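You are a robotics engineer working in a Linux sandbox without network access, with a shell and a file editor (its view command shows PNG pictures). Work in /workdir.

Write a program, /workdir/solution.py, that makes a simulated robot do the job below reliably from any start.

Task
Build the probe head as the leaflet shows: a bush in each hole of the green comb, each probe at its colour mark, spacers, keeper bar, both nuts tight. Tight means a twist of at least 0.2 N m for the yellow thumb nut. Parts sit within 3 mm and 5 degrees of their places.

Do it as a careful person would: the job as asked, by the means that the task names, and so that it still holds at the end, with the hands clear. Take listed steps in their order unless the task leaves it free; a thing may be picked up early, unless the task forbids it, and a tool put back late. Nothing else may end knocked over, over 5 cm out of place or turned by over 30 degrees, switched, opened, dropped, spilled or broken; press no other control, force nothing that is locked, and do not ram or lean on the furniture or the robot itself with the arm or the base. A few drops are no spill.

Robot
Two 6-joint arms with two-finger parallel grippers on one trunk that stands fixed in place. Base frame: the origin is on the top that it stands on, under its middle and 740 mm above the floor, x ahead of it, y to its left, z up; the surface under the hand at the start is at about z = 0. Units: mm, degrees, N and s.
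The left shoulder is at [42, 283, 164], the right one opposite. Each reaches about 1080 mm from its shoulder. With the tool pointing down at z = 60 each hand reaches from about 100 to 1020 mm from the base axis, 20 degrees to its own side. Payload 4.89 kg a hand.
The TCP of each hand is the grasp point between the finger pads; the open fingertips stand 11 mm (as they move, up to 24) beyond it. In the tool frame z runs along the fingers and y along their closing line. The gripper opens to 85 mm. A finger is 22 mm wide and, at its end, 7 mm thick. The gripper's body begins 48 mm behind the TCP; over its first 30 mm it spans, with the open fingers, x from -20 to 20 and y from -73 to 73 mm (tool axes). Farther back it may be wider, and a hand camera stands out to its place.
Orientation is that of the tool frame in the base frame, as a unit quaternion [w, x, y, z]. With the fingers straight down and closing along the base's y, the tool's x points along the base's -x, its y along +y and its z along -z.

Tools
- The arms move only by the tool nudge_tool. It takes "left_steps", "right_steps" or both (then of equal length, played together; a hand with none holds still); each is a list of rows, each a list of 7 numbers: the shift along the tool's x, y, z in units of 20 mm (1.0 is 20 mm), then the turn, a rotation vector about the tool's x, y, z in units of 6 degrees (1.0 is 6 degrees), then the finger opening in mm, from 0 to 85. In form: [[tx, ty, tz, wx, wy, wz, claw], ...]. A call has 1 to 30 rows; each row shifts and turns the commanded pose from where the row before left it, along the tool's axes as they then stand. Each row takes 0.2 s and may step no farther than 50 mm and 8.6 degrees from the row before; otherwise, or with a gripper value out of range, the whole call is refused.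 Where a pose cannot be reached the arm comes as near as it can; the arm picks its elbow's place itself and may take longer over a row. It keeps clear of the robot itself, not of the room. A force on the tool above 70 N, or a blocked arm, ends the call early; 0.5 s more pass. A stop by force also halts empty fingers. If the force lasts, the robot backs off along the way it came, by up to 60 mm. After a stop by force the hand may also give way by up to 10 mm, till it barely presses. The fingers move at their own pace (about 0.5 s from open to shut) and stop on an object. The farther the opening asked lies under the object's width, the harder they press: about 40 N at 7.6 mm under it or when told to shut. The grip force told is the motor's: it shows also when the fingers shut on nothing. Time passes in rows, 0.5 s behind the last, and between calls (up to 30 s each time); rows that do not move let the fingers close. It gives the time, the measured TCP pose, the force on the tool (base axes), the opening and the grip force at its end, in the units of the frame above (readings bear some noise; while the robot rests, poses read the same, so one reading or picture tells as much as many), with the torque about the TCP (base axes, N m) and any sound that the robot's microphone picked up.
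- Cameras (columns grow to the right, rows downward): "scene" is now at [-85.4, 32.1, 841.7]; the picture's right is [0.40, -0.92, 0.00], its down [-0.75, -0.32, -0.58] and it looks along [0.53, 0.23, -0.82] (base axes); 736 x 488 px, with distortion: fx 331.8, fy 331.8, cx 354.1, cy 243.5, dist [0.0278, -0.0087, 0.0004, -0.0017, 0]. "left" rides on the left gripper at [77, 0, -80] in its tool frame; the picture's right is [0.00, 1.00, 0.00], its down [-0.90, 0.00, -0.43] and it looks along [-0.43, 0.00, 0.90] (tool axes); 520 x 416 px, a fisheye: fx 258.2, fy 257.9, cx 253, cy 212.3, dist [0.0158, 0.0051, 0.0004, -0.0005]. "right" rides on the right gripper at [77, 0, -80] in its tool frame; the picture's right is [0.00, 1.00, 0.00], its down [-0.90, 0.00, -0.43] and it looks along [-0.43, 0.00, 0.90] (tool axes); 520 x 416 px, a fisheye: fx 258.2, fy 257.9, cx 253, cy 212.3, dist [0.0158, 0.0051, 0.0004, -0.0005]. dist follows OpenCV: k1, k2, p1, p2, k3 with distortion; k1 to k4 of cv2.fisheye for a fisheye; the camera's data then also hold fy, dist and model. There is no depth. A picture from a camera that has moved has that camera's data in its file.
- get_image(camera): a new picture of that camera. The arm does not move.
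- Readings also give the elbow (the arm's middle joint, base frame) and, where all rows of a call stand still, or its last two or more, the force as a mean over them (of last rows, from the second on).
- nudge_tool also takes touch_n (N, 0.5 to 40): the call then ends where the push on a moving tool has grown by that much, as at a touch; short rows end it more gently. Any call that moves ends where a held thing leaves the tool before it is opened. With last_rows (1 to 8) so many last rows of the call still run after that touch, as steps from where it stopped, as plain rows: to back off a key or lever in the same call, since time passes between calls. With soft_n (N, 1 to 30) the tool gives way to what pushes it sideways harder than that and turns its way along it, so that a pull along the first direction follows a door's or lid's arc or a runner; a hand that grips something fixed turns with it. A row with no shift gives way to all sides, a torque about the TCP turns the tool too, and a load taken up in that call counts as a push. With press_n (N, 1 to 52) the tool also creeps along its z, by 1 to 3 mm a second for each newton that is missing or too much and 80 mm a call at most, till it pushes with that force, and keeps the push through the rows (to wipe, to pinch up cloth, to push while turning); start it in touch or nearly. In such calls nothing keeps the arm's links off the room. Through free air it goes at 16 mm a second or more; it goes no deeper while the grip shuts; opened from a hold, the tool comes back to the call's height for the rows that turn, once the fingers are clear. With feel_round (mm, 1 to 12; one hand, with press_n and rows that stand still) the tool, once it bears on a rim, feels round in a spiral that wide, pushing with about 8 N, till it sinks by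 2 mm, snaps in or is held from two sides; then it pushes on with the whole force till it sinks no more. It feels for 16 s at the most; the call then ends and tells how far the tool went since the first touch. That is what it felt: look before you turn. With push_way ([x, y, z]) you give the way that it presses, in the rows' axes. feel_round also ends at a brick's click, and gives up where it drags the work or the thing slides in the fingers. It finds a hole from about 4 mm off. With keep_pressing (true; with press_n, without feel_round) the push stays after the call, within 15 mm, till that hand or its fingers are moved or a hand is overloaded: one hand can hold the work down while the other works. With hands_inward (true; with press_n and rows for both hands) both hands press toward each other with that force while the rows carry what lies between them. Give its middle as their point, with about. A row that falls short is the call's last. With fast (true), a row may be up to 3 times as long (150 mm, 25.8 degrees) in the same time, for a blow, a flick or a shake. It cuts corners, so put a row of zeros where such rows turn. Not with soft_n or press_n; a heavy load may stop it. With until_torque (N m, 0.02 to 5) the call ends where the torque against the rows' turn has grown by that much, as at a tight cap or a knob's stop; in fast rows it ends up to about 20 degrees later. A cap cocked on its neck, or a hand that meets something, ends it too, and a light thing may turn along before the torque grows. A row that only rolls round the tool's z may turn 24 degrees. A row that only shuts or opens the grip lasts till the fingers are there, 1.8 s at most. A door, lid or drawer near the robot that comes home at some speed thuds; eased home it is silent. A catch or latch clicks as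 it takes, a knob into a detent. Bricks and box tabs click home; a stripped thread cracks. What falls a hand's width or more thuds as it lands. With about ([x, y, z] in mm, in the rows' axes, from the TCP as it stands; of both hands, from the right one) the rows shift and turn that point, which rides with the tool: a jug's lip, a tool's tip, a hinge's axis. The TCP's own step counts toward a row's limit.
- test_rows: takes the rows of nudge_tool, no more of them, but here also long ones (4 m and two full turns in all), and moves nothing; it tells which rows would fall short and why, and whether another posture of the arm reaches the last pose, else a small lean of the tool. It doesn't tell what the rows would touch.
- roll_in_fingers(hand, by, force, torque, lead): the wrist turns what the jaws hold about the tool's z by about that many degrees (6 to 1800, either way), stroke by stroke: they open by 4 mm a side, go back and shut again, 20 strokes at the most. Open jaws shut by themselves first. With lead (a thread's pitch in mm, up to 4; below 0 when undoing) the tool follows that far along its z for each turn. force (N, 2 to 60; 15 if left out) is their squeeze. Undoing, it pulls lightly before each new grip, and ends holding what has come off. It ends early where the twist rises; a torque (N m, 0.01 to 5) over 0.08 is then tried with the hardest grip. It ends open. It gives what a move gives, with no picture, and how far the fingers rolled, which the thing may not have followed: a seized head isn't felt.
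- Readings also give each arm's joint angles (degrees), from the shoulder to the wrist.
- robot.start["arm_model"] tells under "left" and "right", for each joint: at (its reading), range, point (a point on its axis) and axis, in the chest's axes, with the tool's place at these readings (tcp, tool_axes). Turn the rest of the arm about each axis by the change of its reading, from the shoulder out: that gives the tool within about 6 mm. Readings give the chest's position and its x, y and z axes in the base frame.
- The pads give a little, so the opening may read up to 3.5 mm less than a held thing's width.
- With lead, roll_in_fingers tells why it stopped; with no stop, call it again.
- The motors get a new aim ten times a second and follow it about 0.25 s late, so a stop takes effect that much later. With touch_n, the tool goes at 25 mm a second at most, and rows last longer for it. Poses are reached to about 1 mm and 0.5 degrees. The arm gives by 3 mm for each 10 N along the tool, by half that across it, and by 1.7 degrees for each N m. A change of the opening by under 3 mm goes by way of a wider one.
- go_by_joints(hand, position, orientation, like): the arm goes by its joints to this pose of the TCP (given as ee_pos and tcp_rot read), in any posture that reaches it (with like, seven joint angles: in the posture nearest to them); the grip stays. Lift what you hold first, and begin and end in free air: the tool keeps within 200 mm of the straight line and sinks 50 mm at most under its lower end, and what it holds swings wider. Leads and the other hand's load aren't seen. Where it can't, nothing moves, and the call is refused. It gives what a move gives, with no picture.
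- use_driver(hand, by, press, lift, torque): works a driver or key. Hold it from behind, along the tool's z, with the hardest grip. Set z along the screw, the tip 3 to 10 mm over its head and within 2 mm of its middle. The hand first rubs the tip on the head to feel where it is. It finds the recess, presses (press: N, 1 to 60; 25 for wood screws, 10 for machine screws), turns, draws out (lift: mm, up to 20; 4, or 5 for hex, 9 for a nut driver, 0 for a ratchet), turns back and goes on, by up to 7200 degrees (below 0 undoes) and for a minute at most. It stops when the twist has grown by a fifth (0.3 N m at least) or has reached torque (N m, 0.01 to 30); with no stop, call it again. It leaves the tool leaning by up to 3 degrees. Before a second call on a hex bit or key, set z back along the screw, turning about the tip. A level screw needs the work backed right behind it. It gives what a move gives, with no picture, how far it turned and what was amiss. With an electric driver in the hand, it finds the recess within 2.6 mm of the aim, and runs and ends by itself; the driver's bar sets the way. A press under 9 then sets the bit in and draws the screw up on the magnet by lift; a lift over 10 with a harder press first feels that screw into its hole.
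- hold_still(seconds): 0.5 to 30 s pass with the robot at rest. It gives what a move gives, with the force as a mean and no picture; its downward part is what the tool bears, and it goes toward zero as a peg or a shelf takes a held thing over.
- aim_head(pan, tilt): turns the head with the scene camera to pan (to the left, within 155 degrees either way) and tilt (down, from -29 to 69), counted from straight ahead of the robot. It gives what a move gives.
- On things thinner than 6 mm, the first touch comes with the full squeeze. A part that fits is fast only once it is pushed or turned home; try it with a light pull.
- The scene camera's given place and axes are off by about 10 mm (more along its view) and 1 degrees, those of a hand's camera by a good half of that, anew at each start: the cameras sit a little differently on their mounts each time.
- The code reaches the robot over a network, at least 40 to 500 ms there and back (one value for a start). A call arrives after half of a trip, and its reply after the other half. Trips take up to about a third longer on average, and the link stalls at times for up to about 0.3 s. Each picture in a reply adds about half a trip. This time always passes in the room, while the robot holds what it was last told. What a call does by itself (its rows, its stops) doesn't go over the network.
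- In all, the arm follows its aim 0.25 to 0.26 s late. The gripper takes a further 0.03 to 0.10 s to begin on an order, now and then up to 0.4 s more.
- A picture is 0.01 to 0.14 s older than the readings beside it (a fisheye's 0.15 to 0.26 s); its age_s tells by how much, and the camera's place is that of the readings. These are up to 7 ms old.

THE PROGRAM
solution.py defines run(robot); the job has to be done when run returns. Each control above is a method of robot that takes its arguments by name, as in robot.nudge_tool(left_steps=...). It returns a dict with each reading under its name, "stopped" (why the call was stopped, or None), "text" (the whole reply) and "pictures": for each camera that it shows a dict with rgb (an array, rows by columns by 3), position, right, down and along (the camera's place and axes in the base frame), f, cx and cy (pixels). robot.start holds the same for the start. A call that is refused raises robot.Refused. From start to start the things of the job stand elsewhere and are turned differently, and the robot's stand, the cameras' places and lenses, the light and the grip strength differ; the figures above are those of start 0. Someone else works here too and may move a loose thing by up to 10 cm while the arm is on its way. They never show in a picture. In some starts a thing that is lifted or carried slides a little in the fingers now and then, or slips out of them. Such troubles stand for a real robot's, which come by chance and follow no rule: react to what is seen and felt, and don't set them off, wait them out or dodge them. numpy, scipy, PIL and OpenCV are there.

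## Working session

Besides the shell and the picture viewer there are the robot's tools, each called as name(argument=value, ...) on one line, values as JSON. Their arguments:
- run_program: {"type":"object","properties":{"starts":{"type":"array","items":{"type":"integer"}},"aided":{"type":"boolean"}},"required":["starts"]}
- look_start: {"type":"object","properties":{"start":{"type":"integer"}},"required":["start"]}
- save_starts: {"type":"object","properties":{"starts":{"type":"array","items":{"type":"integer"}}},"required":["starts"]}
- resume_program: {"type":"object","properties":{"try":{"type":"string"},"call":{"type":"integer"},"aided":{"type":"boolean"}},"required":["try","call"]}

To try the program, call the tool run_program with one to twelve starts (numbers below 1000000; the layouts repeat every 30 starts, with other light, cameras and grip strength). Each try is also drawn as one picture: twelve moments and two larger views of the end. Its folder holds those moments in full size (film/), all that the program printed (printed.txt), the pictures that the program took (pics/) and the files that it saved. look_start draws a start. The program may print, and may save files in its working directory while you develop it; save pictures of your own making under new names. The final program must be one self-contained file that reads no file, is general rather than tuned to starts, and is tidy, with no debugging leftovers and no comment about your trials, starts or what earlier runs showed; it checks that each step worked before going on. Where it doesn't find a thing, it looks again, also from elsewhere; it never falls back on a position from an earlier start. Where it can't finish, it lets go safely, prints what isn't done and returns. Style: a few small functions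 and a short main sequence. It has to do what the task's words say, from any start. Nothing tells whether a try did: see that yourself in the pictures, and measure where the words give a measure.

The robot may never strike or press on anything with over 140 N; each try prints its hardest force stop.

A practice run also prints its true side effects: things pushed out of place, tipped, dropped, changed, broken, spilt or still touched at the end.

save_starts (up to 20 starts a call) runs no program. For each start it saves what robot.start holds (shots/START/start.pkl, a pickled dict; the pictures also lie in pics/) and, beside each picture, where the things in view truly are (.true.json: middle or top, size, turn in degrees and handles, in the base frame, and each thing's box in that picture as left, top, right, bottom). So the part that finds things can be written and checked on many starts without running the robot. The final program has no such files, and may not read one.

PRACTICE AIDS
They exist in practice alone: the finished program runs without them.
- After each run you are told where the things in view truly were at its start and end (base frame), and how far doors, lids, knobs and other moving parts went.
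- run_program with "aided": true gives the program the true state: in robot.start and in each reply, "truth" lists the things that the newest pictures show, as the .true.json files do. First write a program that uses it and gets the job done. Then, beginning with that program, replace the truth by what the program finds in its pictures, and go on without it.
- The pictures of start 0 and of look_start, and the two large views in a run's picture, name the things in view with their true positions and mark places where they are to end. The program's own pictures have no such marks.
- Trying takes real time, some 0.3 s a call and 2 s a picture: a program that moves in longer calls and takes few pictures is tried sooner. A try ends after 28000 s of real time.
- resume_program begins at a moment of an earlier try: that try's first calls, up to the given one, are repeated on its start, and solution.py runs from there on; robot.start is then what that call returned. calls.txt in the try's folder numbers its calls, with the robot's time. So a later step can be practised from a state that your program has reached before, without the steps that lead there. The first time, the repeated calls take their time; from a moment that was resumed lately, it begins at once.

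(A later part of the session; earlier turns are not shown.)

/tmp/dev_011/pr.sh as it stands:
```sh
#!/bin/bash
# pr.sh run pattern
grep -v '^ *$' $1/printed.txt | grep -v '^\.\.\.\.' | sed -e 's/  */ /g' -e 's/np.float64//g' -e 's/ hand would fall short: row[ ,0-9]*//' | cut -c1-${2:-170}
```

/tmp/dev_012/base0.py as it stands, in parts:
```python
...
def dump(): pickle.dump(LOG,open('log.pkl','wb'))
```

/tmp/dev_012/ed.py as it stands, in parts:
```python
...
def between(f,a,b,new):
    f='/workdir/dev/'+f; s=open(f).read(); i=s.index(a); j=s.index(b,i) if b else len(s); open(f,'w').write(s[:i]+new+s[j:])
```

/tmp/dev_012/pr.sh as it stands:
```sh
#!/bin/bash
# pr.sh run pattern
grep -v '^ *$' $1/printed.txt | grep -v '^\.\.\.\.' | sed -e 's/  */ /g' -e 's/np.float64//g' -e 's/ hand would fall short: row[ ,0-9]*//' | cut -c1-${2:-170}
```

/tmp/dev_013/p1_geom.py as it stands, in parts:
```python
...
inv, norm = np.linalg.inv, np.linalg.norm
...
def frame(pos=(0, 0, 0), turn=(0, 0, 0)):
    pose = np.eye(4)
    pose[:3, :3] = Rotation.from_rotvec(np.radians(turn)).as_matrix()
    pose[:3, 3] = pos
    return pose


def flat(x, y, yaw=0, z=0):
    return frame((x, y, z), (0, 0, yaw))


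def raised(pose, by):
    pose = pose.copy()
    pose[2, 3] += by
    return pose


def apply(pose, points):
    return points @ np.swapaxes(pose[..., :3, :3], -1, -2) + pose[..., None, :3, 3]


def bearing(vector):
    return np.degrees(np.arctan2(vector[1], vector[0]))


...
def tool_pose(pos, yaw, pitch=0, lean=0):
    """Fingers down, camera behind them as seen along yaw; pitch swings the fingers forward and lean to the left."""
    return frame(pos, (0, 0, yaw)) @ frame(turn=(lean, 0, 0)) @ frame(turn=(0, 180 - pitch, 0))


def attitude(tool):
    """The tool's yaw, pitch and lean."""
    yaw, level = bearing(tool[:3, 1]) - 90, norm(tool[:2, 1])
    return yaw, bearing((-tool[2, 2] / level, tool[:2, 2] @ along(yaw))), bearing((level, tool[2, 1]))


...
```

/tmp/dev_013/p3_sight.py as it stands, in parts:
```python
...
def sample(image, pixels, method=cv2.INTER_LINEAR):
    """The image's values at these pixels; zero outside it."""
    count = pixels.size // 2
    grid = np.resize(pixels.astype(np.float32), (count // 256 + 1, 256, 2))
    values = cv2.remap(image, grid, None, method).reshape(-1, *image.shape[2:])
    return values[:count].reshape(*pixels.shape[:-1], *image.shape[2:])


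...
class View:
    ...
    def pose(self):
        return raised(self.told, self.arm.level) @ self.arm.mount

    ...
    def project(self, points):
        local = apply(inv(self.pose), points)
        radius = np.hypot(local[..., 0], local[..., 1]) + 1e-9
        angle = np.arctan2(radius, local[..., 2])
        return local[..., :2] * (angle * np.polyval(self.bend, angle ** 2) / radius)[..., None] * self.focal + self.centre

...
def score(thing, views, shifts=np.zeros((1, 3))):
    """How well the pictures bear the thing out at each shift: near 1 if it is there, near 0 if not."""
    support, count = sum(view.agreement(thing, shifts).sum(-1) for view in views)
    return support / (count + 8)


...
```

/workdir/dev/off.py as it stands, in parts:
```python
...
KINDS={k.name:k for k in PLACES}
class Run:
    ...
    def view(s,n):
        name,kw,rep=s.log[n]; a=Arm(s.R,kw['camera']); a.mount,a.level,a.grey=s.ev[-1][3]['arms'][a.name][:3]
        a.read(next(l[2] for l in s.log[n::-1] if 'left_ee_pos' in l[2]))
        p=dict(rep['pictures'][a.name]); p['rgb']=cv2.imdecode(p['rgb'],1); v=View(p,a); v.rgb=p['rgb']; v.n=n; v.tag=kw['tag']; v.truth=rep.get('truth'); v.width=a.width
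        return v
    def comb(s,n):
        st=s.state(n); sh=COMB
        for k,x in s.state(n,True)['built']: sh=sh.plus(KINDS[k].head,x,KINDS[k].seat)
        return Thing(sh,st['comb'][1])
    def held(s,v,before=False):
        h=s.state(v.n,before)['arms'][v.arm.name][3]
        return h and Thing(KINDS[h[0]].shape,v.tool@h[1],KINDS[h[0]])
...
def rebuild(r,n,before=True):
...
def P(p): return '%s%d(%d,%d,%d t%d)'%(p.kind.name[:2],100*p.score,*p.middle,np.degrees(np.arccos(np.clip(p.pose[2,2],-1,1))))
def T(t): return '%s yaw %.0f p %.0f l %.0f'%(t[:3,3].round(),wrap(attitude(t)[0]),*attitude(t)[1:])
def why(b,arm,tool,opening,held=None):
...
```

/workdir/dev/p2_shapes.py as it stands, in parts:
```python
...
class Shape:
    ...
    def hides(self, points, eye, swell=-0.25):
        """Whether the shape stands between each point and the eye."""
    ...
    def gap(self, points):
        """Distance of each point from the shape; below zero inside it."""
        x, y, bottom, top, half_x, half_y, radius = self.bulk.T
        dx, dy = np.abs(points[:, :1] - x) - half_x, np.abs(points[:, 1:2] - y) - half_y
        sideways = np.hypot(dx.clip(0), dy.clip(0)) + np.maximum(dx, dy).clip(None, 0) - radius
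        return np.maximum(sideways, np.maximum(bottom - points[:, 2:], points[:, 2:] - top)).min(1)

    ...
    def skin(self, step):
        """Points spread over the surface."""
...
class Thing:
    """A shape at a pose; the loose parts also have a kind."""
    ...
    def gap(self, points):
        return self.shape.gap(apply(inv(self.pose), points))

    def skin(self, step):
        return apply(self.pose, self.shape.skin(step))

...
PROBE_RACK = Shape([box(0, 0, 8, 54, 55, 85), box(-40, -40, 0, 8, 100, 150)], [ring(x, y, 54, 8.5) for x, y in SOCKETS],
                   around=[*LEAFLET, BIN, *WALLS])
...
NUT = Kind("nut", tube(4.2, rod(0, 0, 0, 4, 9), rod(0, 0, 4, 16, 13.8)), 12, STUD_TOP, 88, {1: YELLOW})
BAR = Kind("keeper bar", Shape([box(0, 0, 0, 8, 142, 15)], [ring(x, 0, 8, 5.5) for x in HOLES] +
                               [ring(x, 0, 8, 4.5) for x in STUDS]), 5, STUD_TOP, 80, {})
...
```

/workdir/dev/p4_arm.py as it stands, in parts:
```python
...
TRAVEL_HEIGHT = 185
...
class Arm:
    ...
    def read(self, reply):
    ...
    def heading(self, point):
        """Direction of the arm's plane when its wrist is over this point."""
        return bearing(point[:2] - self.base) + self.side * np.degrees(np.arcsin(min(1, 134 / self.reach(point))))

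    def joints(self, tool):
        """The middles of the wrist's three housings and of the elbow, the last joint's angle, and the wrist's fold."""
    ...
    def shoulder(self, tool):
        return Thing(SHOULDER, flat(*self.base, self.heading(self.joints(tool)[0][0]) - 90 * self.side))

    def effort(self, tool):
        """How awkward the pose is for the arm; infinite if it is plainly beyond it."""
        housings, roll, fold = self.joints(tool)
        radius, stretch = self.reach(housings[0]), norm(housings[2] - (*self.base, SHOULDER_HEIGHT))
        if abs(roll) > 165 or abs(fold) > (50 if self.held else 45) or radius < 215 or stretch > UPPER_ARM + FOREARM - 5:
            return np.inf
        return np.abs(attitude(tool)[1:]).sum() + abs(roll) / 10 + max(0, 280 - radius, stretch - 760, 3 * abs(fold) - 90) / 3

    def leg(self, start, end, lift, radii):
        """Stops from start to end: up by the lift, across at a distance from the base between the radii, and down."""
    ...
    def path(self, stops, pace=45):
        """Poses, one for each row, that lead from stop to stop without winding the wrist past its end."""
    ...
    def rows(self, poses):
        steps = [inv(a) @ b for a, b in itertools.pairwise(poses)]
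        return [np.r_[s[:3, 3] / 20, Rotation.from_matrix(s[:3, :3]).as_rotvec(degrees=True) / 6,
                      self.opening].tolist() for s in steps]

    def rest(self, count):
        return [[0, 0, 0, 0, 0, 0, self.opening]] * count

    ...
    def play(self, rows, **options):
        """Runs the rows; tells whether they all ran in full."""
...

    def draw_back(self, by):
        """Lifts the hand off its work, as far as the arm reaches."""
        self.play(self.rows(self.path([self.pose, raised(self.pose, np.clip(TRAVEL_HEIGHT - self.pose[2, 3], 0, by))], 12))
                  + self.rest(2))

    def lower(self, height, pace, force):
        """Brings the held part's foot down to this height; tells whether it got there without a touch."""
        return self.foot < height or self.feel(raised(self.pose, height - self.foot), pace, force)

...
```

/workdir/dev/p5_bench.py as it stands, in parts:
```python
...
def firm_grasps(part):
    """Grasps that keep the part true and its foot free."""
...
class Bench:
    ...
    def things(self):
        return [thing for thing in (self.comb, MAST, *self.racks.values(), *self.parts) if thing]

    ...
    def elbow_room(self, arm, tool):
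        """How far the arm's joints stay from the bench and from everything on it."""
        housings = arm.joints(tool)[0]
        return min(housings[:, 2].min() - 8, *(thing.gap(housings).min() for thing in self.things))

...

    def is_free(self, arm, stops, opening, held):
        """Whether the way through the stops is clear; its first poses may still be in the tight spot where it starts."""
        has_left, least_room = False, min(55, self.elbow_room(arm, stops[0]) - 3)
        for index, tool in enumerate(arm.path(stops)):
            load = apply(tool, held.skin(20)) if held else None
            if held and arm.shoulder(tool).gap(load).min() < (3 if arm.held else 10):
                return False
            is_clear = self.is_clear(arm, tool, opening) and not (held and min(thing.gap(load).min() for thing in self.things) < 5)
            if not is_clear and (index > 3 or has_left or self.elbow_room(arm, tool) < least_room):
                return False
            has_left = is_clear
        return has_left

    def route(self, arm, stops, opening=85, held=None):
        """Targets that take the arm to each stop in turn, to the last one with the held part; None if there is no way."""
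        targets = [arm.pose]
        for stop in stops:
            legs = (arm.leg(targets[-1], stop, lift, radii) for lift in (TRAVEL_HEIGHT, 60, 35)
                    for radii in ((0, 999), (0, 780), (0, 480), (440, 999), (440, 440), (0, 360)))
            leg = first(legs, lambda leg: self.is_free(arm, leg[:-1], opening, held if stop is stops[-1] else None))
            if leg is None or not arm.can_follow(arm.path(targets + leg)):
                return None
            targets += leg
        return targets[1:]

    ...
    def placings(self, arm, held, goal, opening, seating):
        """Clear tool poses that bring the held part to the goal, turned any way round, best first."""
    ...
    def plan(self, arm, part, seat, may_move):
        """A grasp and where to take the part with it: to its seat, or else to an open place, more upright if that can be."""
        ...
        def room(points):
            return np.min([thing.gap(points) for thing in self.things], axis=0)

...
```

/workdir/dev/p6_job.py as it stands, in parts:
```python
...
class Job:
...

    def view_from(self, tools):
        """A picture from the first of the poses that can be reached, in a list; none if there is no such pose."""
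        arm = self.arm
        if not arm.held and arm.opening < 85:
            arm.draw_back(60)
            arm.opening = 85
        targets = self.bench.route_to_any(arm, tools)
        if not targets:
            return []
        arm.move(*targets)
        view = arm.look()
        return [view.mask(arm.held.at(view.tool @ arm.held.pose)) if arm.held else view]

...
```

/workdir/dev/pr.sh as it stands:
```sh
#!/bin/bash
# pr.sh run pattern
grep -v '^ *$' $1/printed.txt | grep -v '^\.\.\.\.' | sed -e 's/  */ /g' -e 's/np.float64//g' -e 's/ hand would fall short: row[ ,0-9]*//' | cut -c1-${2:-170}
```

```bash
cd /workdir; export OMP_NUM_THREADS=1; dev/pr.sh runs/014_start32 220 | awk '/=== spacer/{f=1} f' | head -70; python - <<'E'
exec(open('/workdir/dev/off.py').read())
r=Run('014_start32'); job=rebuild(r,530); b=job.bench; print(b.racks[PROBE_RACK].pose[:3,3], bearing(b.racks[PROBE_RACK].pose[:,0]), b.comb.pose[:3,3], bearing(b.comb.pose[:,0]))
for n in range(520,545):
    name,kw,rep=r.log[n]
    if name=='nudge_tool' and 'right_steps' in kw:
        job.right.read(rep); hs=job.right.joints(job.right.pose)[0]
        print(n,T(job.right.pose),rep['right_joint angles'],rep['right_elbow'],hs[3].round(),[round(t.gap(hs).min()) for t in b.things[:4]],'leant' in rep['text'], rep['left_elbow'], rep['left_ee_pos'])
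E
```

```text
#393 672s add =========== spacer -128
#395 672s pick ('right', 'spacer [321.7 -14.2 8.4] t0 s0.66', '[321.7 -14.2 42.4] yaw 7 p 0.0 l 0.0')
#398 677s look_closely d [ 0.4 -0.2 0.1] s0.67 
#400 680s look_closely d [-0.1 0.1 0.2] s0.72 
#403 685s pick ('held [ 1.1 0. 34. ] r [ 0. -0.2 0. ] s0.00', 17.6) 
#406 690s look_at_held held [ 1.1 -0. 33.9] r [-0. -0.2 -0. ] s0.45 
#408 694s look_at_held held [ 1.1 -0.1 33.8] r [-0. -0.2 -0. ] s0.40 
#410 696s look_at_held held [ 1.1 -0.1 33.6] r [-0. -0.2 -0. ] s0.44 
#411 698s aim ('[199.7 205.1 136.2] yaw -6 p -0.1 l -0.1', '[325.8 193.2 -0. ] t0 s0.46') 
 #413 702s ['insert'] nudge z 123.2 [ 0. -0.3 0.8] stopped in row 3 (right hand): TOUCH
 #414 707s ['insert'] nudge z 91.0 [ 0.1 -0.1 0.5] the right tool went since the first touch: [-0.4, 0.1, -32.2] | stopped in row 5 (right hand): it sank and bears again, or is held from two sides; the commanded pose is 
#418 712s inspect spacer [198. 205.4 56.3] t0 s0.35 
#418 712s add =========== spacer 128
#420 712s pick ('right', 'spacer [237.8 -42.1 0.6] t0 s0.60', '[237.8 -42.1 34.6] yaw 51 p 0.0 l 0.0')
Trying again: the spacer is not where it was seen.
#431 732s inspect None 
#443 748s survey sp57(198,19) (9 cpu)
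#445 748s pick ('right', 'spacer [198.3 19.8 0.3] t0 s0.57', '[198.3 19.8 34.3] yaw 58 p 0.0 l 0.0')
#448 762s look_closely d [ 0.4 0.2 -0.1] s0.67 
#451 766s look_closely d [0.1 0.1 0.1] s0.69 
#454 770s pick ('held [ 0.4 0. 34. ] r [ 0. -0.1 0. ] s0.00', 17.9) 
#457 776s look_at_held held [ 0.4 0. 34.2] r [ 0. -0.1 -0. ] s0.56 
#459 780s look_at_held held [ 0.4 -0.1 34.2] r [-0. -0.1 -0. ] s0.47 
#460 782s aim ('[454. 182.7 136.4] yaw -6 p -0.1 l -0.0', '[325.3 194.2 -0. ] t0 s0.58') 
 #462 786s ['insert'] nudge z 122.9 [-0.8 -0.6 0.3] stopped in row 3 (right hand): TOUCH
 #463 791s ['insert'] nudge z 90.6 [-0.6 0.1 0. ] the right tool went since the first touch: [-0.2, -0.6, -32.2] | stopped in row 5 (right hand): it sank and bears again, or is held from two sides; the commanded pose is 
#466 794s inspect spacer [453.2 182. 56.8] t0 s0.37 
#466 794s add =========== keeper bar 0
#470 801s pick ('left', 'keeper bar [298.8 555.1 19.2] t3 s0.80', '[299.1 555.2 44.8] yaw 90 p 0.0 l 0.0')
#474 811s look_closely d [-0.5 -0.8 0.5] s0.91 
#477 816s look_closely d [ 0.1 0. -0.3] s0.94 
#479 820s pick ('held [-0.1 0. 25.8] r [ 0. -0.2 0. ] s0.00', 30.1) 
#482 826s look_at_held held [-0.1 0. 26.7] r [ 0. -0.3 -0.1] s0.76 
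#484 831s look_at_held held [-0.3 -0. 26.9] r [ 0. -0.4 -0. ] s0.83 
#486 833s look_at_held held [-0.2 -0. 26.8] r [ 0. -0.3 -0.1] s0.82 
#487 835s aim ('[325.7 194.3 129.8] yaw -5 p -0.1 l 0.1', '[326. 193.4 -0. ] t0 s0.47') 
 #489 839s ['insert'] nudge z 111.0 [0.5 1.4 0.4] stopped in row 4 (left hand): TOUCH
 #490 846s ['insert'] nudge z 106.6 [-1.7 -0.3 1.6] the left tool went since the first touch: [0.9, 0.2, -4.4] | stopped in row 5 (left hand): it sank and bears again, or is held from two sides; the commanded pose is now
#494 850s inspect keeper bar [326.5 193.4 81.4] t0 s0.60 
#494 850s add =========== nut -128
Trying again: the right hand cannot get at the nut.
#505 903s inspect None 
#517 918s survey nu78(140,-110) nu75(172,-197) (8 cpu)
#519 918s pick ('right', 'nut [ 140.4 -110.6 0.8] t0 s0.78', '[ 140.4 -110.6 30.8] yaw 49 p 0.0 l 0.0')
#522 934s look_closely d [ 0.4 0.4 -0.4] s0.75 
#525 938s look_closely d [ 0.3 0.4 -0.7] s0.82 
#528 943s pick ('held [ 0.2 -0. 29.8] r [ 0. -0.3 0. ] s0.00', 24.8) 
 #530 945s ['insert'] nudge z 142.0 [ 0.4 0.4 -0.5] the right forearm leant on something, up to 46 N | stopped in row 6 (right hand): the arm was blocked (forearm on something outside); the commanded pose is now the meas
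Trying again: the right hand was stopped on its way.
 #532 947s ['insert'] nudge z 145.4 [ 0.1 0.2 -1.2] the right forearm leant on something, up to 66 N | stopped in row 2 (right hand): the arm was blocked (forearm on something outside); the commanded pose is now the meas
Trying again: the right hand was stopped on its way.
#532 947s put_down (19, array([150., -20., 0.]), (1.0))
 #534 950s ['put_down'] nudge z 169.0 [-0.4 -0.1 -0.7] the right forearm leant on something, up to 67 N | stopped in row 3 (right hand): the arm was blocked (forearm on something outside); the commanded pose is now the m
Trying again: the right hand was stopped on its way.
#534 950s put_down (19, array([150., -20., 0.]), (1.0))
#537 952s look_at_held held [ 0.2 0. 30. ] r [-0. -0.3 -0. ] s0.58 
 #539 962s ['put_down'] nudge z 30.0 [0.4 0.6 0.9] stopped in row 7 (right hand): TOUCH
#549 980s inspect None 
#561 995s survey nu76(172,-197) nu76(150,-18) (9 cpu)
#563 995s pick ('right', 'nut [150. -18.7 0.7] t0 s0.77', '[150. -18.7 30.7] yaw 51 p 0.0 l 0.0')
#566 1009s look_closely d [ 0.2 0.4 -0.3] s0.72 
#568 1013s look_closely d [ 0.3 0.3 -0.5] s0.77 
#571 1018s pick ('held [ 0.4 0. 29.6] r [0. 0.4 0. ] s0.00', 26.2) 
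#574 1022s look_at_held held [ 0.5 -0.2 30.2] r [0. 0.4 0. ] s0.56 
#576 1027s look_at_held held [ 0.5 -0.2 30.3] r [0. 0.4 0. ] s0.57 
#576 1027s aim ('[198.2 206. 134.2] yaw -6 p 0.4 l 0.0', '[325.3 193.6 -0. ] t0 s0.32') 
 #577 1030s ['insert'] nudge z 125.9 [ 0.5 -0.3 -0.3] stopped in row 7 (right hand): TOUCH
 #578 1034s ['insert'] nudge z 125.5 [-0.5 -1.5 0.4] the right tool went since the first touch: [-0.4, 0.2, -0.4] | stopped in row 5 (right hand): it sank and bears again, or is held from two sides; the commanded pose is
 #579 1104s ['screw_down'] roll_ z 121.8 [-0.5 -0.2 -0.2] fingers rolled: 1160.0 | strokes: 7
 #580 1181s ['screw_down'] roll_ z 117.3 [-0.2 -0.2 -0.2] fingers rolled: 1019.0 | strokes: 8 | stopped: the twist at the wrist rose to the torque asked for
[397.7  -65.15   0.  ] -0.060991044029670406 [325.34 195.04  -0.  ] -5.436846191736702
521 [ 138. -110.   66.] yaw 50 p -0 l 0 [50.9, -12.8, 0.0, 146.1, 133.1, 89.8, 1.2] [-4.1, -487.3, 578.5] [   1. -492.  579.] [292, 148, 77, 402] False [7.8, 441.9, 585.9] [-434.9, 684.4, 308.4]
523 [ 141. -110.   60.] yaw 49 p 0 l 0 [50.6, -11.6, 0.0, 146.9, 135.5, 90.0, 1.4] [-0.9, -480.8, 580.8] [   6. -486.  580.] [286, 142, 84, 401] False [8.3, 440.9, 582.7] [-434.9, 684.4, 308.3]
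524 [ 141. -111.   31.] yaw 49 p 0 l 0 [50.5, -6.2, 0.0, 149.4, 143.4, 90.0, 1.3] [24.9, -450.9, 587.2] [  31. -455.  587.] [274, 118, 115, 401] False [9.7, 440.5, 584.3] [-434.9, 684.4, 308.3]
526 [ 141. -110.   29.] yaw 50 p -0 l 0 [50.5, -5.6, 0.0, 149.0, 143.1, 89.8, 0.8] [26.5, -449.8, 587.5] [  34. -452.  587.] [271, 118, 118, 399] False [9.7, 440.5, 584.3] [-434.9, 684.4, 308.3]
527 [ 141. -110.   30.] yaw 50 p -0 l 0 [50.5, -5.6, 0.0, 149.0, 143.1, 89.8, 0.8] [26.5, -449.8, 587.5] [  34. -452.  587.] [271, 118, 118, 399] False [9.7, 440.5, 584.3] [-434.9, 684.4, 308.3]
528 [ 142. -110.   43.] yaw 50 p -0 l 0 [50.5, -8.4, 0.0, 147.9, 139.3, 89.8, 0.7] [13.2, -462.9, 582.6] [  21. -468.  584.] [271, 125, 102, 398] False [9.7, 440.5, 584.3] [-434.9, 684.4, 308.4]
530 [ 142. -110.  142.] yaw 50 p -0 l 0 [50.3, -22.1, 0.0, 138.4, 116.1, 89.8, 0.7] [-48.1, -541.4, 558.4] [ -42. -543.  558.] [306, 164, 27, 399] True [9.7, 440.5, 584.3] [-434.9, 684.4, 308.4]
532 [141. -99. 145.] yaw 50 p -1 l 0 [51.8, -20.0, 0.0, 136.4, 115.7, 89.9, 2.2] [-34.9, -531.1, 561.3] [ -29. -534.  564.] [299, 158, 36, 392] True [9.7, 440.5, 584.3] [-434.9, 684.5, 308.4]
534 [142. -87. 169.] yaw 50 p -1 l 0 [53.0, -19.4, 0.0, 132.2, 111.6, 89.9, 3.5] [-31.1, -527.2, 564.5] [ -25. -532.  565.] [310, 154, 38, 405] True [9.7, 440.5, 584.3] [-434.9, 684.5, 308.3]
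536 [150. -20. 185.] yaw 60 p -0 l -0 [58.3, -9.6, 0.0, 123.0, 113.1, 90.1, -1.5] [18.9, -478.9, 583.0] [  23. -480.  583.] [326, 132, 90, 418] False [7.8, 440.5, 586.6] [-434.9, 684.5, 308.3]
538 [151. -18.  34.] yaw 60 p -0 l 0 [58.1, 6.6, 0.0, 135.4, 141.9, 89.6, -2.1] [78.7, -375.1, 584.7] [  86. -378.  586.] [214, 116, 190, 358] False [9.9, 440.4, 586.1] [-434.9, 684.4, 308.4]
539 [151. -18.  30.] yaw 60 p -0 l 0 [58.1, 7.4, 0.0, 135.7, 142.9, 89.7, -2.1] [82.2, -367.4, 586.6] [  89. -374.  585.] [214, 112, 190, 359] False [9.9, 440.4, 586.1] [-434.9, 684.4, 308.3]
540 [151. -18.  30.] yaw 60 p -0 l 0 [58.1, 7.4, 0.0, 135.7, 142.9, 89.6, -2.1] [82.2, -367.4, 586.6] [  89. -374.  585.] [214, 112, 190, 359] False [9.9, 440.4, 586.1] [-434.9, 684.4, 308.3]
541 [151. -18.  60.] yaw 60 p -0 l 0 [58.1, 2.9, 0.0, 134.0, 136.7, 89.7, -2.1] [67.2, -395.2, 588.4] [  71. -402.  588.] [214, 133, 168, 359] False [9.9, 440.4, 586.1] [-434.9, 684.4, 308.4]
542 [150. -18.  95.] yaw 60 p -0 l 0 [58.1, -1.6, 0.0, 131.4, 129.7, 89.7, -2.1] [51.1, -426.5, 588.5] [  54. -429.  589.] [236, 133, 140, 359] False [9.9, 440.4, 586.1] [-434.9, 684.4, 308.4]
543 [150. -18. 155.] yaw 60 p -0 l 0 [58.2, -7.3, 0.0, 126.0, 118.6, 89.7, -2.1] [23.8, -463.1, 583.5] [  32. -466.  586.] [296, 133, 104, 388] False [9.9, 440.4, 586.1] [-434.9, 684.4, 308.3]
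```

```bash
cd /workdir; cp -r dev /tmp/dev_014; export OMP_NUM_THREADS=1; grep -n "draw_back" dev/p*.py; python - <<'E'
exec(open('/workdir/dev/ed.py').read())
between('p5_bench.py','    def is_free(self','    def route(self','''    def is_free(self, arm, start, stops, opening, held):
        """Whether the way through the stops is clear; its first poses may still be in the tight spot where it starts."""
        has_left, least_room = False, min(55, self.elbow_room(arm, start) - 3)
        for index, tool in enumerate(arm.path(stops)):
            load = apply(tool, held.skin(20)) if held else None
            if held and arm.shoulder(tool).gap(load).min() < (3 if arm.held else 10):
                return False
            is_clear = self.is_clear(arm, tool, opening) and not (held and min(thing.gap(load).min() for thing in self.things) < 5)
            if not is_clear and (index > 3 or has_left or self.elbow_room(arm, tool) < least_room):
                return False
            has_left = is_clear
        return has_left

''')
rep('p5_bench.py','self.is_free(arm, leg[:-1], opening,','self.is_free(arm, targets[-1], leg[:-1], opening,')
between('p4_arm.py','    def draw_back(self','    def lower(self','')
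rep('p6_job.py','''    def view_from(self, tools):''','''    def draw_back(self, by):
        """Lifts the hand off its work, as far as the arm reaches and its elbow has room."""
        arm = self.arm
        tools = [raised(arm.pose, lift) for lift in np.linspace(np.clip(TRAVEL_HEIGHT - arm.pose[2, 3], 0, by), 0, 9)]
        tool = max(tools, key=lambda tool: min(45, self.bench.elbow_room(arm, tool)))
        arm.play(arm.rows(arm.path([arm.pose, tool], 12)) + arm.rest(2))

    def view_from(self, tools):''')
rep('p6_job.py','arm.draw_back(','self.draw_back(',0)
E
python - <<'E'
exec(open('/workdir/dev/off.py').read())
r=Run('014_start32'); job=rebuild(r,528,False); b=job.bench; arm=job.right; print(arm.held and P(arm.held), T(arm.pose))
tool=next(b.placings(arm,arm.held,b.comb.pose@flat(-128,0,0,88),38,True)); rt=b.route(arm,[tool],25,arm.held)
print(rt and [T(t) for t in rt], rt and [round(b.elbow_room(arm,t)) for t in arm.path([arm.pose]+rt)])
for run,pts in (('014_start32',[(140,-110),(172,-197)]),('014_start39',[(147,-204),(279,-267)])):
    r=Run(run); n=[e[0] for e in r.ev if e[1]=='add' and e[2]=='in'][15]; job=rebuild(r,n,False); b=job.bench; arm=job.right; print(run,b.racks[PROBE_RACK].pose[:2,3],[P(p) for p in b.parts])
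    arm.pose=tool_pose((300,-200,250),arm.heading(np.array([300,-200])))
    for pt in pts:
        part=Thing(NUT.shape,flat(*pt),NUT); b.parts=[p for p in b.parts if norm(p.middle-part.middle)>8]
        seat=b.comb.pose@flat(-128,0,0,88); pl=b.plan(arm,part,seat,False); print(pt,pl and T(pl[0].tool))
        if not pl:
            gs=sorted([g for g in firm_grasps(part) if abs(attitude(g.tool)[1])<1],key=lambda g:arm.effort(g.tool))[:3]
            for g in gs: print('  ',T(g.tool),why(b,arm,g.tool,g.opening),[why(b,arm,raised(g.tool,h),g.opening) for h in (35,60,155)],round(b.elbow_room(arm,g.tool)))
            pl=b.plan(arm,part,seat,True); print('  relay',pl and (T(pl[0].tool),pl[1][:3,3]))
E
```

```text
dev/p4_arm.py:118:    def draw_back(self, by):
dev/p6_job.py:34:            arm.draw_back(60)
dev/p6_job.py:174:        arm.draw_back(100)
dev/p6_job.py:204:        arm.draw_back(held.kind.shank + 10)
dev/p6_job.py:225:        arm.draw_back(30)
dev/p6_job.py:300:                arm.draw_back(15)
dev/p6_job.py:312:            arm.draw_back(kind.mouth + 10 - arm.foot)
dev/p6_job.py:356:        arm.draw_back(35)
nu0(0,0,19 t179) [ 142. -110.   43.] yaw 50 p -0 l 0
['[ 142. -110.   78.] yaw 50 p -0 l 0', '[172.   6.  78.] yaw 50 p -0 l 0', '[172.   6. 185.] yaw 50 p -0 l 0', '[198. 207. 185.] yaw -5 p -0 l -0', '[198. 207. 153.] yaw -5 p -0 l -0', '[198. 207. 153.] yaw -5 p -0 l -0', '[198. 207. 118.] yaw -5 p -0 l -0'] [102, 68, 107, 143, 129, 129, 129, 118, 121, 115, 113, 113, 118, 125, 136, 148, 148, 148]
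014_start32 [397.56 -65.55] ['nu81(172,-197,10 t0)', 'nu78(140,-110,10 t0)']
(140, -110) [ 140. -110.   30.] yaw 45 p 0 l 0
(172, -197) None
   [ 172. -197.   30.] yaw 30 p 0 l 0 [] [[('housing', 'prack', 3)], [('housing', 'prack', 3)], [('housing', 'prack', 3)]] 71
   [ 172. -197.   30.] yaw 45 p 0 l 0 [] [[('housing', 'prack', 3)], [('housing', 'prack', 3)], [('housing', 'prack', 3)]] 71
   [ 172. -197.   30.] yaw 15 p 0 l 0 [] [[('housing', 'prack', 3)], [('housing', 'prack', 3)], [('housing', 'prack', 3)]] 71
  relay ('[ 175. -195.   32.] yaw 30 p -10 l 0', array([170., -20.,   0.]))
014_start39 [398.23 -65.4 ] ['nu78(147,-204,9 t0)', 'nu48(280,-266,9 t0)']
(147, -204) None
   [ 147. -204.   30.] yaw 30 p 0 l 0 [('housing', 'prack', 3)] [[('housing', 'prack', 3)], [('housing', 'prack', 3)], [('housing', 'prack', 3)]] 46
   [ 147. -204.   30.] yaw 45 p 0 l 0 [('housing', 'prack', 3)] [[('housing', 'prack', 3)], [('housing', 'prack', 3)], [('housing', 'prack', 3)]] 46
   [ 147. -204.   30.] yaw 15 p 0 l 0 [('housing', 'prack', 3)] [[('housing', 'prack', 3)], [('housing', 'prack', 3)], [('housing', 'prack', 3)]] 46
  relay ('[ 151. -201.   32.] yaw 30 p -20 l 0', array([150., -20.,   0.]))
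(279, -267) None
   [ 279. -267.   30.] yaw 0 p 0 l 0 [('hand', 'prack', [290.0, -238.0, 9.0])] [[], [], []] 141
   [ 279. -267.   30.] yaw 15 p 0 l 0 [('hand', 'prack', [282.0, -237.0, 9.0])] [[], [], []] 141
   [ 279. -267.   30.] yaw -15 p 0 l 0 [('hand', 'prack', [297.0, -242.0, 9.0])] [[], [], []] 141
  relay ('[ 280. -270.   32.] yaw -75 p -10 l 0', array([170., -20.,   0.]))
```

```bash
cd /workdir; export OMP_NUM_THREADS=1; cat > /tmp/t21.py <<'E'
exec(open('/workdir/dev/off.py').read())
half=int(sys.argv[1]); D=pickle.load(open(f'/tmp/held{half}.pkl','rb')); r=None; out=[]
DZ=np.arange(-6,14.1,.5); DX=np.arange(-2,2.1,1); TU=np.arange(-24,25,3)
def ncc(a,b,w):
    # a: (n,c) ref; b: (h,n,c); w: (h,n)
    w=w[...,None]; W=w.sum(1,keepdims=True)+1e-6
    a=a[None]-(a[None]*w).sum(1,keepdims=True)/W; b=b-(b*w).sum(1,keepdims=True)/W
    return (a*b*w).sum((1,2))/np.sqrt((a*a*w).sum((1,2))*(b*b*w).sum((1,2))+1e-9)
for d in D:
    kind=KINDS[d['kind']]
    if kind is BAR: continue
    if r is None or r.name!=d['run']: r=Run(d['run']); r.name=d['run']
    ref=r.view(d['ref']); sh=kind.head if d['seated'] else kind.shape
    pts=sh.skin(1.0); eye=(inv(d['part'])@ref.pose)[:3,3]; pts=pts[~sh.hides(pts,eye,swell=-0.3)]
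    px=ref.project(apply(d['part'],pts)); ok=sample(ref.open,px)==1
    _,idx=np.unique((px[ok]/2).round(),axis=0,return_index=True); pts=pts[ok][idx]; px=px[ok][idx]
    # into the frame of the held pose (roll about the axis differs)
    k=next(i for i in range(d['n'],0,-1) if r.log[i][0]=='nudge_tool' and r.log[i][1][d['arm']+'_steps'][-1][-1]>0)
    a=copy.copy(ref.arm); a.read(r.log[k][2]); w=apply(inv(a.pose),apply(d['part'],pts)); w[:,1]-=(inv(a.pose)@d['part']@(0,0,kind.grip,1))[1]
    I0=sample(cv2.GaussianBlur(ref.image,None,.8),px); F0=sample(ref.field,px)
    piv=frame((d['pose0']@(0,0,kind.grip,1))[:3]); sh3=np.array([(x,0,z) for x in DX for z in DZ])
    looks=d['looks'] if len(d['looks'])<3 else [d['looks'][0],d['looks'][-1]]
    for l in looks:
        if not l['truth']: continue
        v=r.view(l['n']); im=cv2.GaussianBlur(v.image,None,.8); S=np.zeros((3,len(TU),len(sh3)),np.float32)
        for i,t in enumerate(TU):
            M=piv@frame(turn=(0,t,0))@inv(piv)
            S[0,i]=score(Thing(kind.shape,v.tool@M@d['pose0']),[v],sh3@v.tool[:3,:3].T)
            p=v.project(apply(v.tool,apply(M,w)+sh3[:,None])); wt=sample(v.open,p)
            S[1,i]=ncc(I0,sample(im,p),wt)
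            f=sample(v.field,p); S[2,i]=((f*F0).sum(-1)*wt).sum(1)/np.sqrt(((f*f).sum(-1)*wt).sum(1)*((F0*F0).sum(-1)*wt).sum(1)+1e-9)
        out.append(dict(run=d['run'],kind=d['kind'],n=l['n'],pose0=d['pose0'],tool=l['tool'],truth=l['truth'],S=S.reshape(3,len(TU),len(DX),len(DZ)),up=d['part'][2,2],first=l is looks[0],npts=len(w)))
pickle.dump(out,open(f'/tmp/land{half}.pkl','wb')); print(len(out))
E
time (python /tmp/t21.py 0 & python /tmp/t21.py 1; wait)
```

```text
490
493
real	4m42.080s
user	9m8.722s
sys	0m1.807s
```

```bash
cd /workdir; export OMP_NUM_THREADS=1; cat > /tmp/t22.py <<'E'
exec(open('/workdir/dev/off.py').read())
import collections
L=pickle.load(open('/tmp/land0.pkl','rb'))+pickle.load(open('/tmp/land1.pkl','rb'))
DZ=np.arange(-6,14.1,.5); DX=np.arange(-2,2.1,1); TU=np.arange(-24,25,3)
def tl(p): return np.degrees(np.arccos(np.clip(abs(p[2,2]),0,1)))
def pose_of(l,t,dx,dz):
    kind=KINDS[l['kind']]; piv=frame((l['pose0']@(0,0,kind.grip,1))[:3]); return l['tool']@frame((dx,0,dz))@piv@frame(turn=(0,t,0))@inv(piv)@l['pose0']
def err(l,t,dx,dz):
    kind=KINDS[l['kind']]; p=pose_of(l,t,dx,dz); tt=l['truth']['tilt']; tt=min(tt,180-tt)
    e=l['tool'][:3,:3].T@(np.array(l['truth']['centre'])-(p@(0,0,kind.length/2,1))[:3]); return abs(tt-tl(p)),e[0],e[2]
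for l in L:
    e=err(l,0,0,0); l['moved']=e[0]>2.5 or abs(e[2])>2.6 or abs(e[1])>3.6
print(sum(l['moved'] for l in L),len(L))
if __name__=='__main__' and len(sys.argv)<2:
  for m,name in enumerate(('model','photo','edge')):
    print('=====',name)
    for k in ('bush','red probe','black probe','spacer','nut'):
        ls=[l for l in L if l['kind']==k and not l['moved']]
        s0=np.array([l['S'][m,8,1:4,10:15].max() for l in ls]); sz=np.array([l['S'][m,8,1:4].max() for l in ls]); sa=np.array([l['S'][m].max() for l in ls])
        print(k,len(ls),'s0 pct',np.percentile(s0,(1,10,50)),'gain z',np.percentile(sz-s0,(90,99,100)),'gain all',np.percentile(sa-sz,(50,90,99,100)))
  for l in L:
    if l['moved']:
        row='%s %s #%d up%.1f e0 %s'%(l['run'][:3]+l['run'][9:],l['kind'][:3],l['n'],l['up'],np.round(err(l,0,0,0)).astype(int))
        for m in range(3):
            S=l['S'][m]; i,j,k=np.unravel_index(S.argmax(),S.shape)
            row+=' | %.2f %.2f %.2f %s'%(S[8,1:4,10:15].max(),S[8,1:4].max(),S.max(),np.round(err(l,TU[i],DX[j],DZ[k])).astype(int))
        print(row)
E
python /tmp/t22.py
```

```text
34 983
===== model
bush 401 s0 pct [0.34 0.48 0.57] gain z [0.01 0.21 0.51] gain all [0.   0.02 0.08 0.18]
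red probe 182 s0 pct [0.22 0.33 0.4 ] gain z [0.01 0.03 0.04] gain all [0.02 0.07 0.09 0.1 ]
black probe 182 s0 pct [0.18 0.35 0.4 ] gain z [0.01 0.02 0.03] gain all [0.02 0.05 0.08 0.08]
spacer 120 s0 pct [0.36 0.43 0.53] gain z [0.02 0.03 0.04] gain all [0.   0.02 0.07 0.08]
nut 64 s0 pct [0.49 0.52 0.58] gain z [0.03 0.04 0.04] gain all [0.03 0.05 0.07 0.07]
===== photo
bush 401 s0 pct [-0.32  0.17  0.47] gain z [0.02 0.49 0.68] gain all [0.03 0.11 0.3  0.46]
red probe 182 s0 pct [0.43 0.53 0.66] gain z [0.   0.01 0.01] gain all [0.   0.02 0.02 0.03]
black probe 182 s0 pct [0.58 0.68 0.79] gain z [0.01 0.02 0.02] gain all [0.01 0.03 0.04 0.04]
spacer 120 s0 pct [-0.38 -0.07  0.24] gain z [0.15 0.42 0.55] gain all [0.21 0.34 0.65 0.7 ]
nut 64 s0 pct [-0.05  0.19  0.42] gain z [0.1  0.22 0.31] gain all [0.03 0.07 0.11 0.13]
===== edge
bush 401 s0 pct [0.35 0.56 0.7 ] gain z [0.01 0.15 0.48] gain all [0.   0.02 0.06 0.11]
red probe 182 s0 pct [0.31 0.62 0.69] gain z [0.   0.02 0.02] gain all [0.   0.01 0.04 0.05]
black probe 182 s0 pct [0.27 0.61 0.7 ] gain z [0.01 0.02 0.02] gain all [0.   0.01 0.03 0.04]
spacer 120 s0 pct [0.47 0.53 0.63] gain z [0.01 0.02 0.03] gain all [0.   0.02 0.03 0.04]
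nut 64 s0 pct [0.7  0.74 0.8 ] gain z [0.01 0.02 0.03] gain all [0.01 0.02 0.03 0.03]
0121 bus #181 up0.2 e0 [6 1 1] | 0.40 0.40 0.55 [ 3  2 -1] | 0.50 0.50 0.73 [15  3 -2] | 0.44 0.44 0.59 [ 9  3 -2]
01211 bus #173 up1.0 e0 [ 6 -1 -1] | 0.33 0.34 0.49 [ 0 -1  2] | 0.34 0.35 0.46 [ 6 -6  1] | 0.65 0.67 0.72 [ 3 -3  1]
01211 bus #178 up1.0 e0 [ 4 -1 -1] | 0.41 0.41 0.55 [ 1 -1  0] | 0.49 0.50 0.54 [ 7 -4  2] | 0.71 0.71 0.76 [ 1  3 -1]
01215 bus #74 up1.0 e0 [3 2 0] | 0.55 0.55 0.58 [0 1 2] | 0.64 0.64 0.67 [12  7  0] | 0.78 0.78 0.79 [ 0  3 -1]
01215 nut #589 up1.0 e0 [10  2  0] | 0.48 0.48 0.68 [ 1  4 -3] | 0.80 0.81 0.82 [ 7  4 -3] | 0.82 0.82 0.82 [10  3 -3]
0126 bus #229 up1.0 e0 [13 -2 -5] | 0.61 0.64 0.71 [ 4 -2  2] | 0.88 0.89 0.89 [13 -6 -4] | 0.77 0.78 0.82 [ 1 -1  3]
01315 bus #113 up1.0 e0 [ 6  4 -3] | 0.39 0.50 0.62 [0 2 0] | 0.59 0.64 0.64 [3 1 3] | 0.62 0.73 0.76 [0 1 1]
01315 nut #634 up1.0 e0 [11  3  0] | 0.51 0.51 0.67 [ 2  5 -3] | 0.61 0.61 0.61 [ 8  5 -2] | 0.85 0.85 0.85 [11  2  1]
0136 bus #112 up1.0 e0 [ 2  0 -5] | 0.17 0.47 0.56 [1 6 2] | 0.59 0.74 0.76 [7 2 2] | 0.39 0.80 0.82 [ 4  3 -1]
0136 red #360 up1.0 e0 [ 1 -1  9] | 0.14 0.35 0.40 [ 5  2 -1] | 0.45 0.52 0.58 [11  3  5] | 0.13 0.70 0.71 [ 2 -1  1]
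0136 red #373 up1.0 e0 [ 0 -1  8] | 0.15 0.41 0.43 [3 0 0] | 0.41 0.49 0.60 [12 -3 15] | 0.10 0.65 0.65 [ 3  1 -1]
0141 bus #153 up0.1 e0 [21  5  9] | 0.35 0.36 0.65 [0 1 1] | -0.37 0.06 0.10 [12  2 -4] | 0.46 0.46 0.69 [ 3 -1  1]
0141 bus #160 up0.1 e0 [16  5  9] | 0.35 0.37 0.70 [1 2 3] | -0.45 0.21 0.24 [19  3 -5] | 0.44 0.44 0.61 [ 4 -1  1]
0141 red #280 up1.0 e0 [1 0 6] | 0.18 0.38 0.38 [ 1  1 -2] | 0.50 0.70 0.70 [1 0 0] | 0.11 0.74 0.74 [ 1  1 -2]
0141 red #284 up1.0 e0 [1 0 6] | 0.17 0.37 0.45 [ 5  1 -4] | 0.49 0.74 0.74 [1 0 0] | 0.10 0.77 0.77 [ 1  0 -1]
0141 bla #379 up1.0 e0 [1 0 4] | 0.36 0.39 0.42 [2 0 1] | 0.72 0.82 0.82 [ 1  1 -2] | 0.34 0.76 0.76 [ 1 -1  0]
0141 bla #384 up1.0 e0 [ 1 -1  4] | 0.38 0.39 0.39 [ 1  0 -2] | 0.71 0.82 0.83 [2 0 0] | 0.31 0.75 0.75 [ 2 -2  2]
01439 bus #241 up1.0 e0 [ 0  1 -3] | 0.58 0.59 0.59 [0 1 0] | 0.88 0.88 0.88 [ 6 -3  1] | 0.79 0.80 0.80 [ 3 -1  1]
01439 spa #443 up1.0 e0 [0 0 5] | 0.32 0.40 0.42 [0 2 0] | -0.02 -0.01 0.17 [24  4  5] | 0.43 0.51 0.53 [0 2 0]
01439 spa #448 up1.0 e0 [ 0 -1  5] | 0.36 0.43 0.45 [ 0  1 -1] | 0.20 0.21 0.32 [24  3  5] | 0.48 0.55 0.57 [ 0  1 -1]
01446 bus #196 up1.0 e0 [18  2 -8] | 0.51 0.57 0.65 [ 21  -1 -10] | 0.78 0.78 0.80 [24 -1 -9] | 0.66 0.73 0.74 [15  0 -8]
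01446 bus #348 up0.1 e0 [9 2 1] | 0.45 0.48 0.74 [0 1 0] | -0.13 0.14 0.25 [ 3 -2 -6] | 0.33 0.41 0.48 [ 3  0 -5]
01449 bus #169 up-0.1 e0 [3 1 0] | 0.49 0.49 0.51 [0 0 0] | 0.48 0.48 0.60 [12  3 -1] | 0.58 0.58 0.60 [ 6  2 -2]
01212 spa #529 up1.0 e0 [ 1  0 10] | 0.05 0.43 0.43 [ 2  2 -2] | -0.16 0.18 0.31 [14  0 17] | 0.05 0.67 0.67 [ 1  2 -2]
01212 spa #534 up1.0 e0 [ 1  0 10] | 0.00 0.39 0.39 [ 1  1 -1] | -0.19 0.17 0.25 [23  0 14] | 0.01 0.65 0.65 [ 1  2 -2]
0129 bla #384 up1.0 e0 [16  1 -5] | 0.15 0.32 0.44 [1 0 0] | 0.33 0.51 0.59 [ 8 -2 -1] | 0.06 0.34 0.42 [ 7  1 -2]
0129 nut #672 up1.0 e0 [37 -1 -3] | 0.45 0.48 0.48 [16 -3 -6] | 0.27 0.27 0.28 [31 -2 -2] | 0.65 0.65 0.66 [34  0 -3]
01314 bus #226 up1.0 e0 [6 2 0] | 0.45 0.45 0.47 [3 1 0] | 0.40 0.42 0.42 [ 6  4 -4] | 0.68 0.68 0.74 [ 3  7 -1]
01314 bus #251 up1.0 e0 [23  6 -3] | 0.21 0.24 0.48 [ 5  4 -3] | 0.29 0.41 0.54 [ 1  2 -3] | 0.30 0.33 0.66 [ 2  3 -3]
0133 bla #375 up1.0 e0 [14  3 -3] | 0.26 0.31 0.46 [ 1  2 -2] | 0.59 0.61 0.70 [ 1  2 -2] | 0.42 0.44 0.55 [ 1  2 -2]
0135 bus #166 up1.0 e0 [ 2  2 -4] | 0.40 0.48 0.60 [1 0 0] | 0.29 0.30 0.33 [22 10  1] | 0.64 0.71 0.72 [1 0 0]
0135 bus #170 up1.0 e0 [ 2  2 -4] | 0.40 0.46 0.58 [1 0 0] | 0.30 0.31 0.32 [26 10  1] | 0.64 0.68 0.69 [ 1  1 -1]
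01441 bus #181 up1.0 e0 [ 6 -3  0] | 0.31 0.33 0.50 [ 0 -2  1] | 0.48 0.48 0.49 [ 0 -7  2] | 0.65 0.65 0.65 [ 6 -4  2]
01441 bus #187 up1.0 e0 [ 5 -3 -1] | 0.42 0.43 0.56 [ 2 -2  0] | 0.50 0.51 0.53 [11 -7  1] | 0.82 0.82 0.82 [ 5 -3  0]
```

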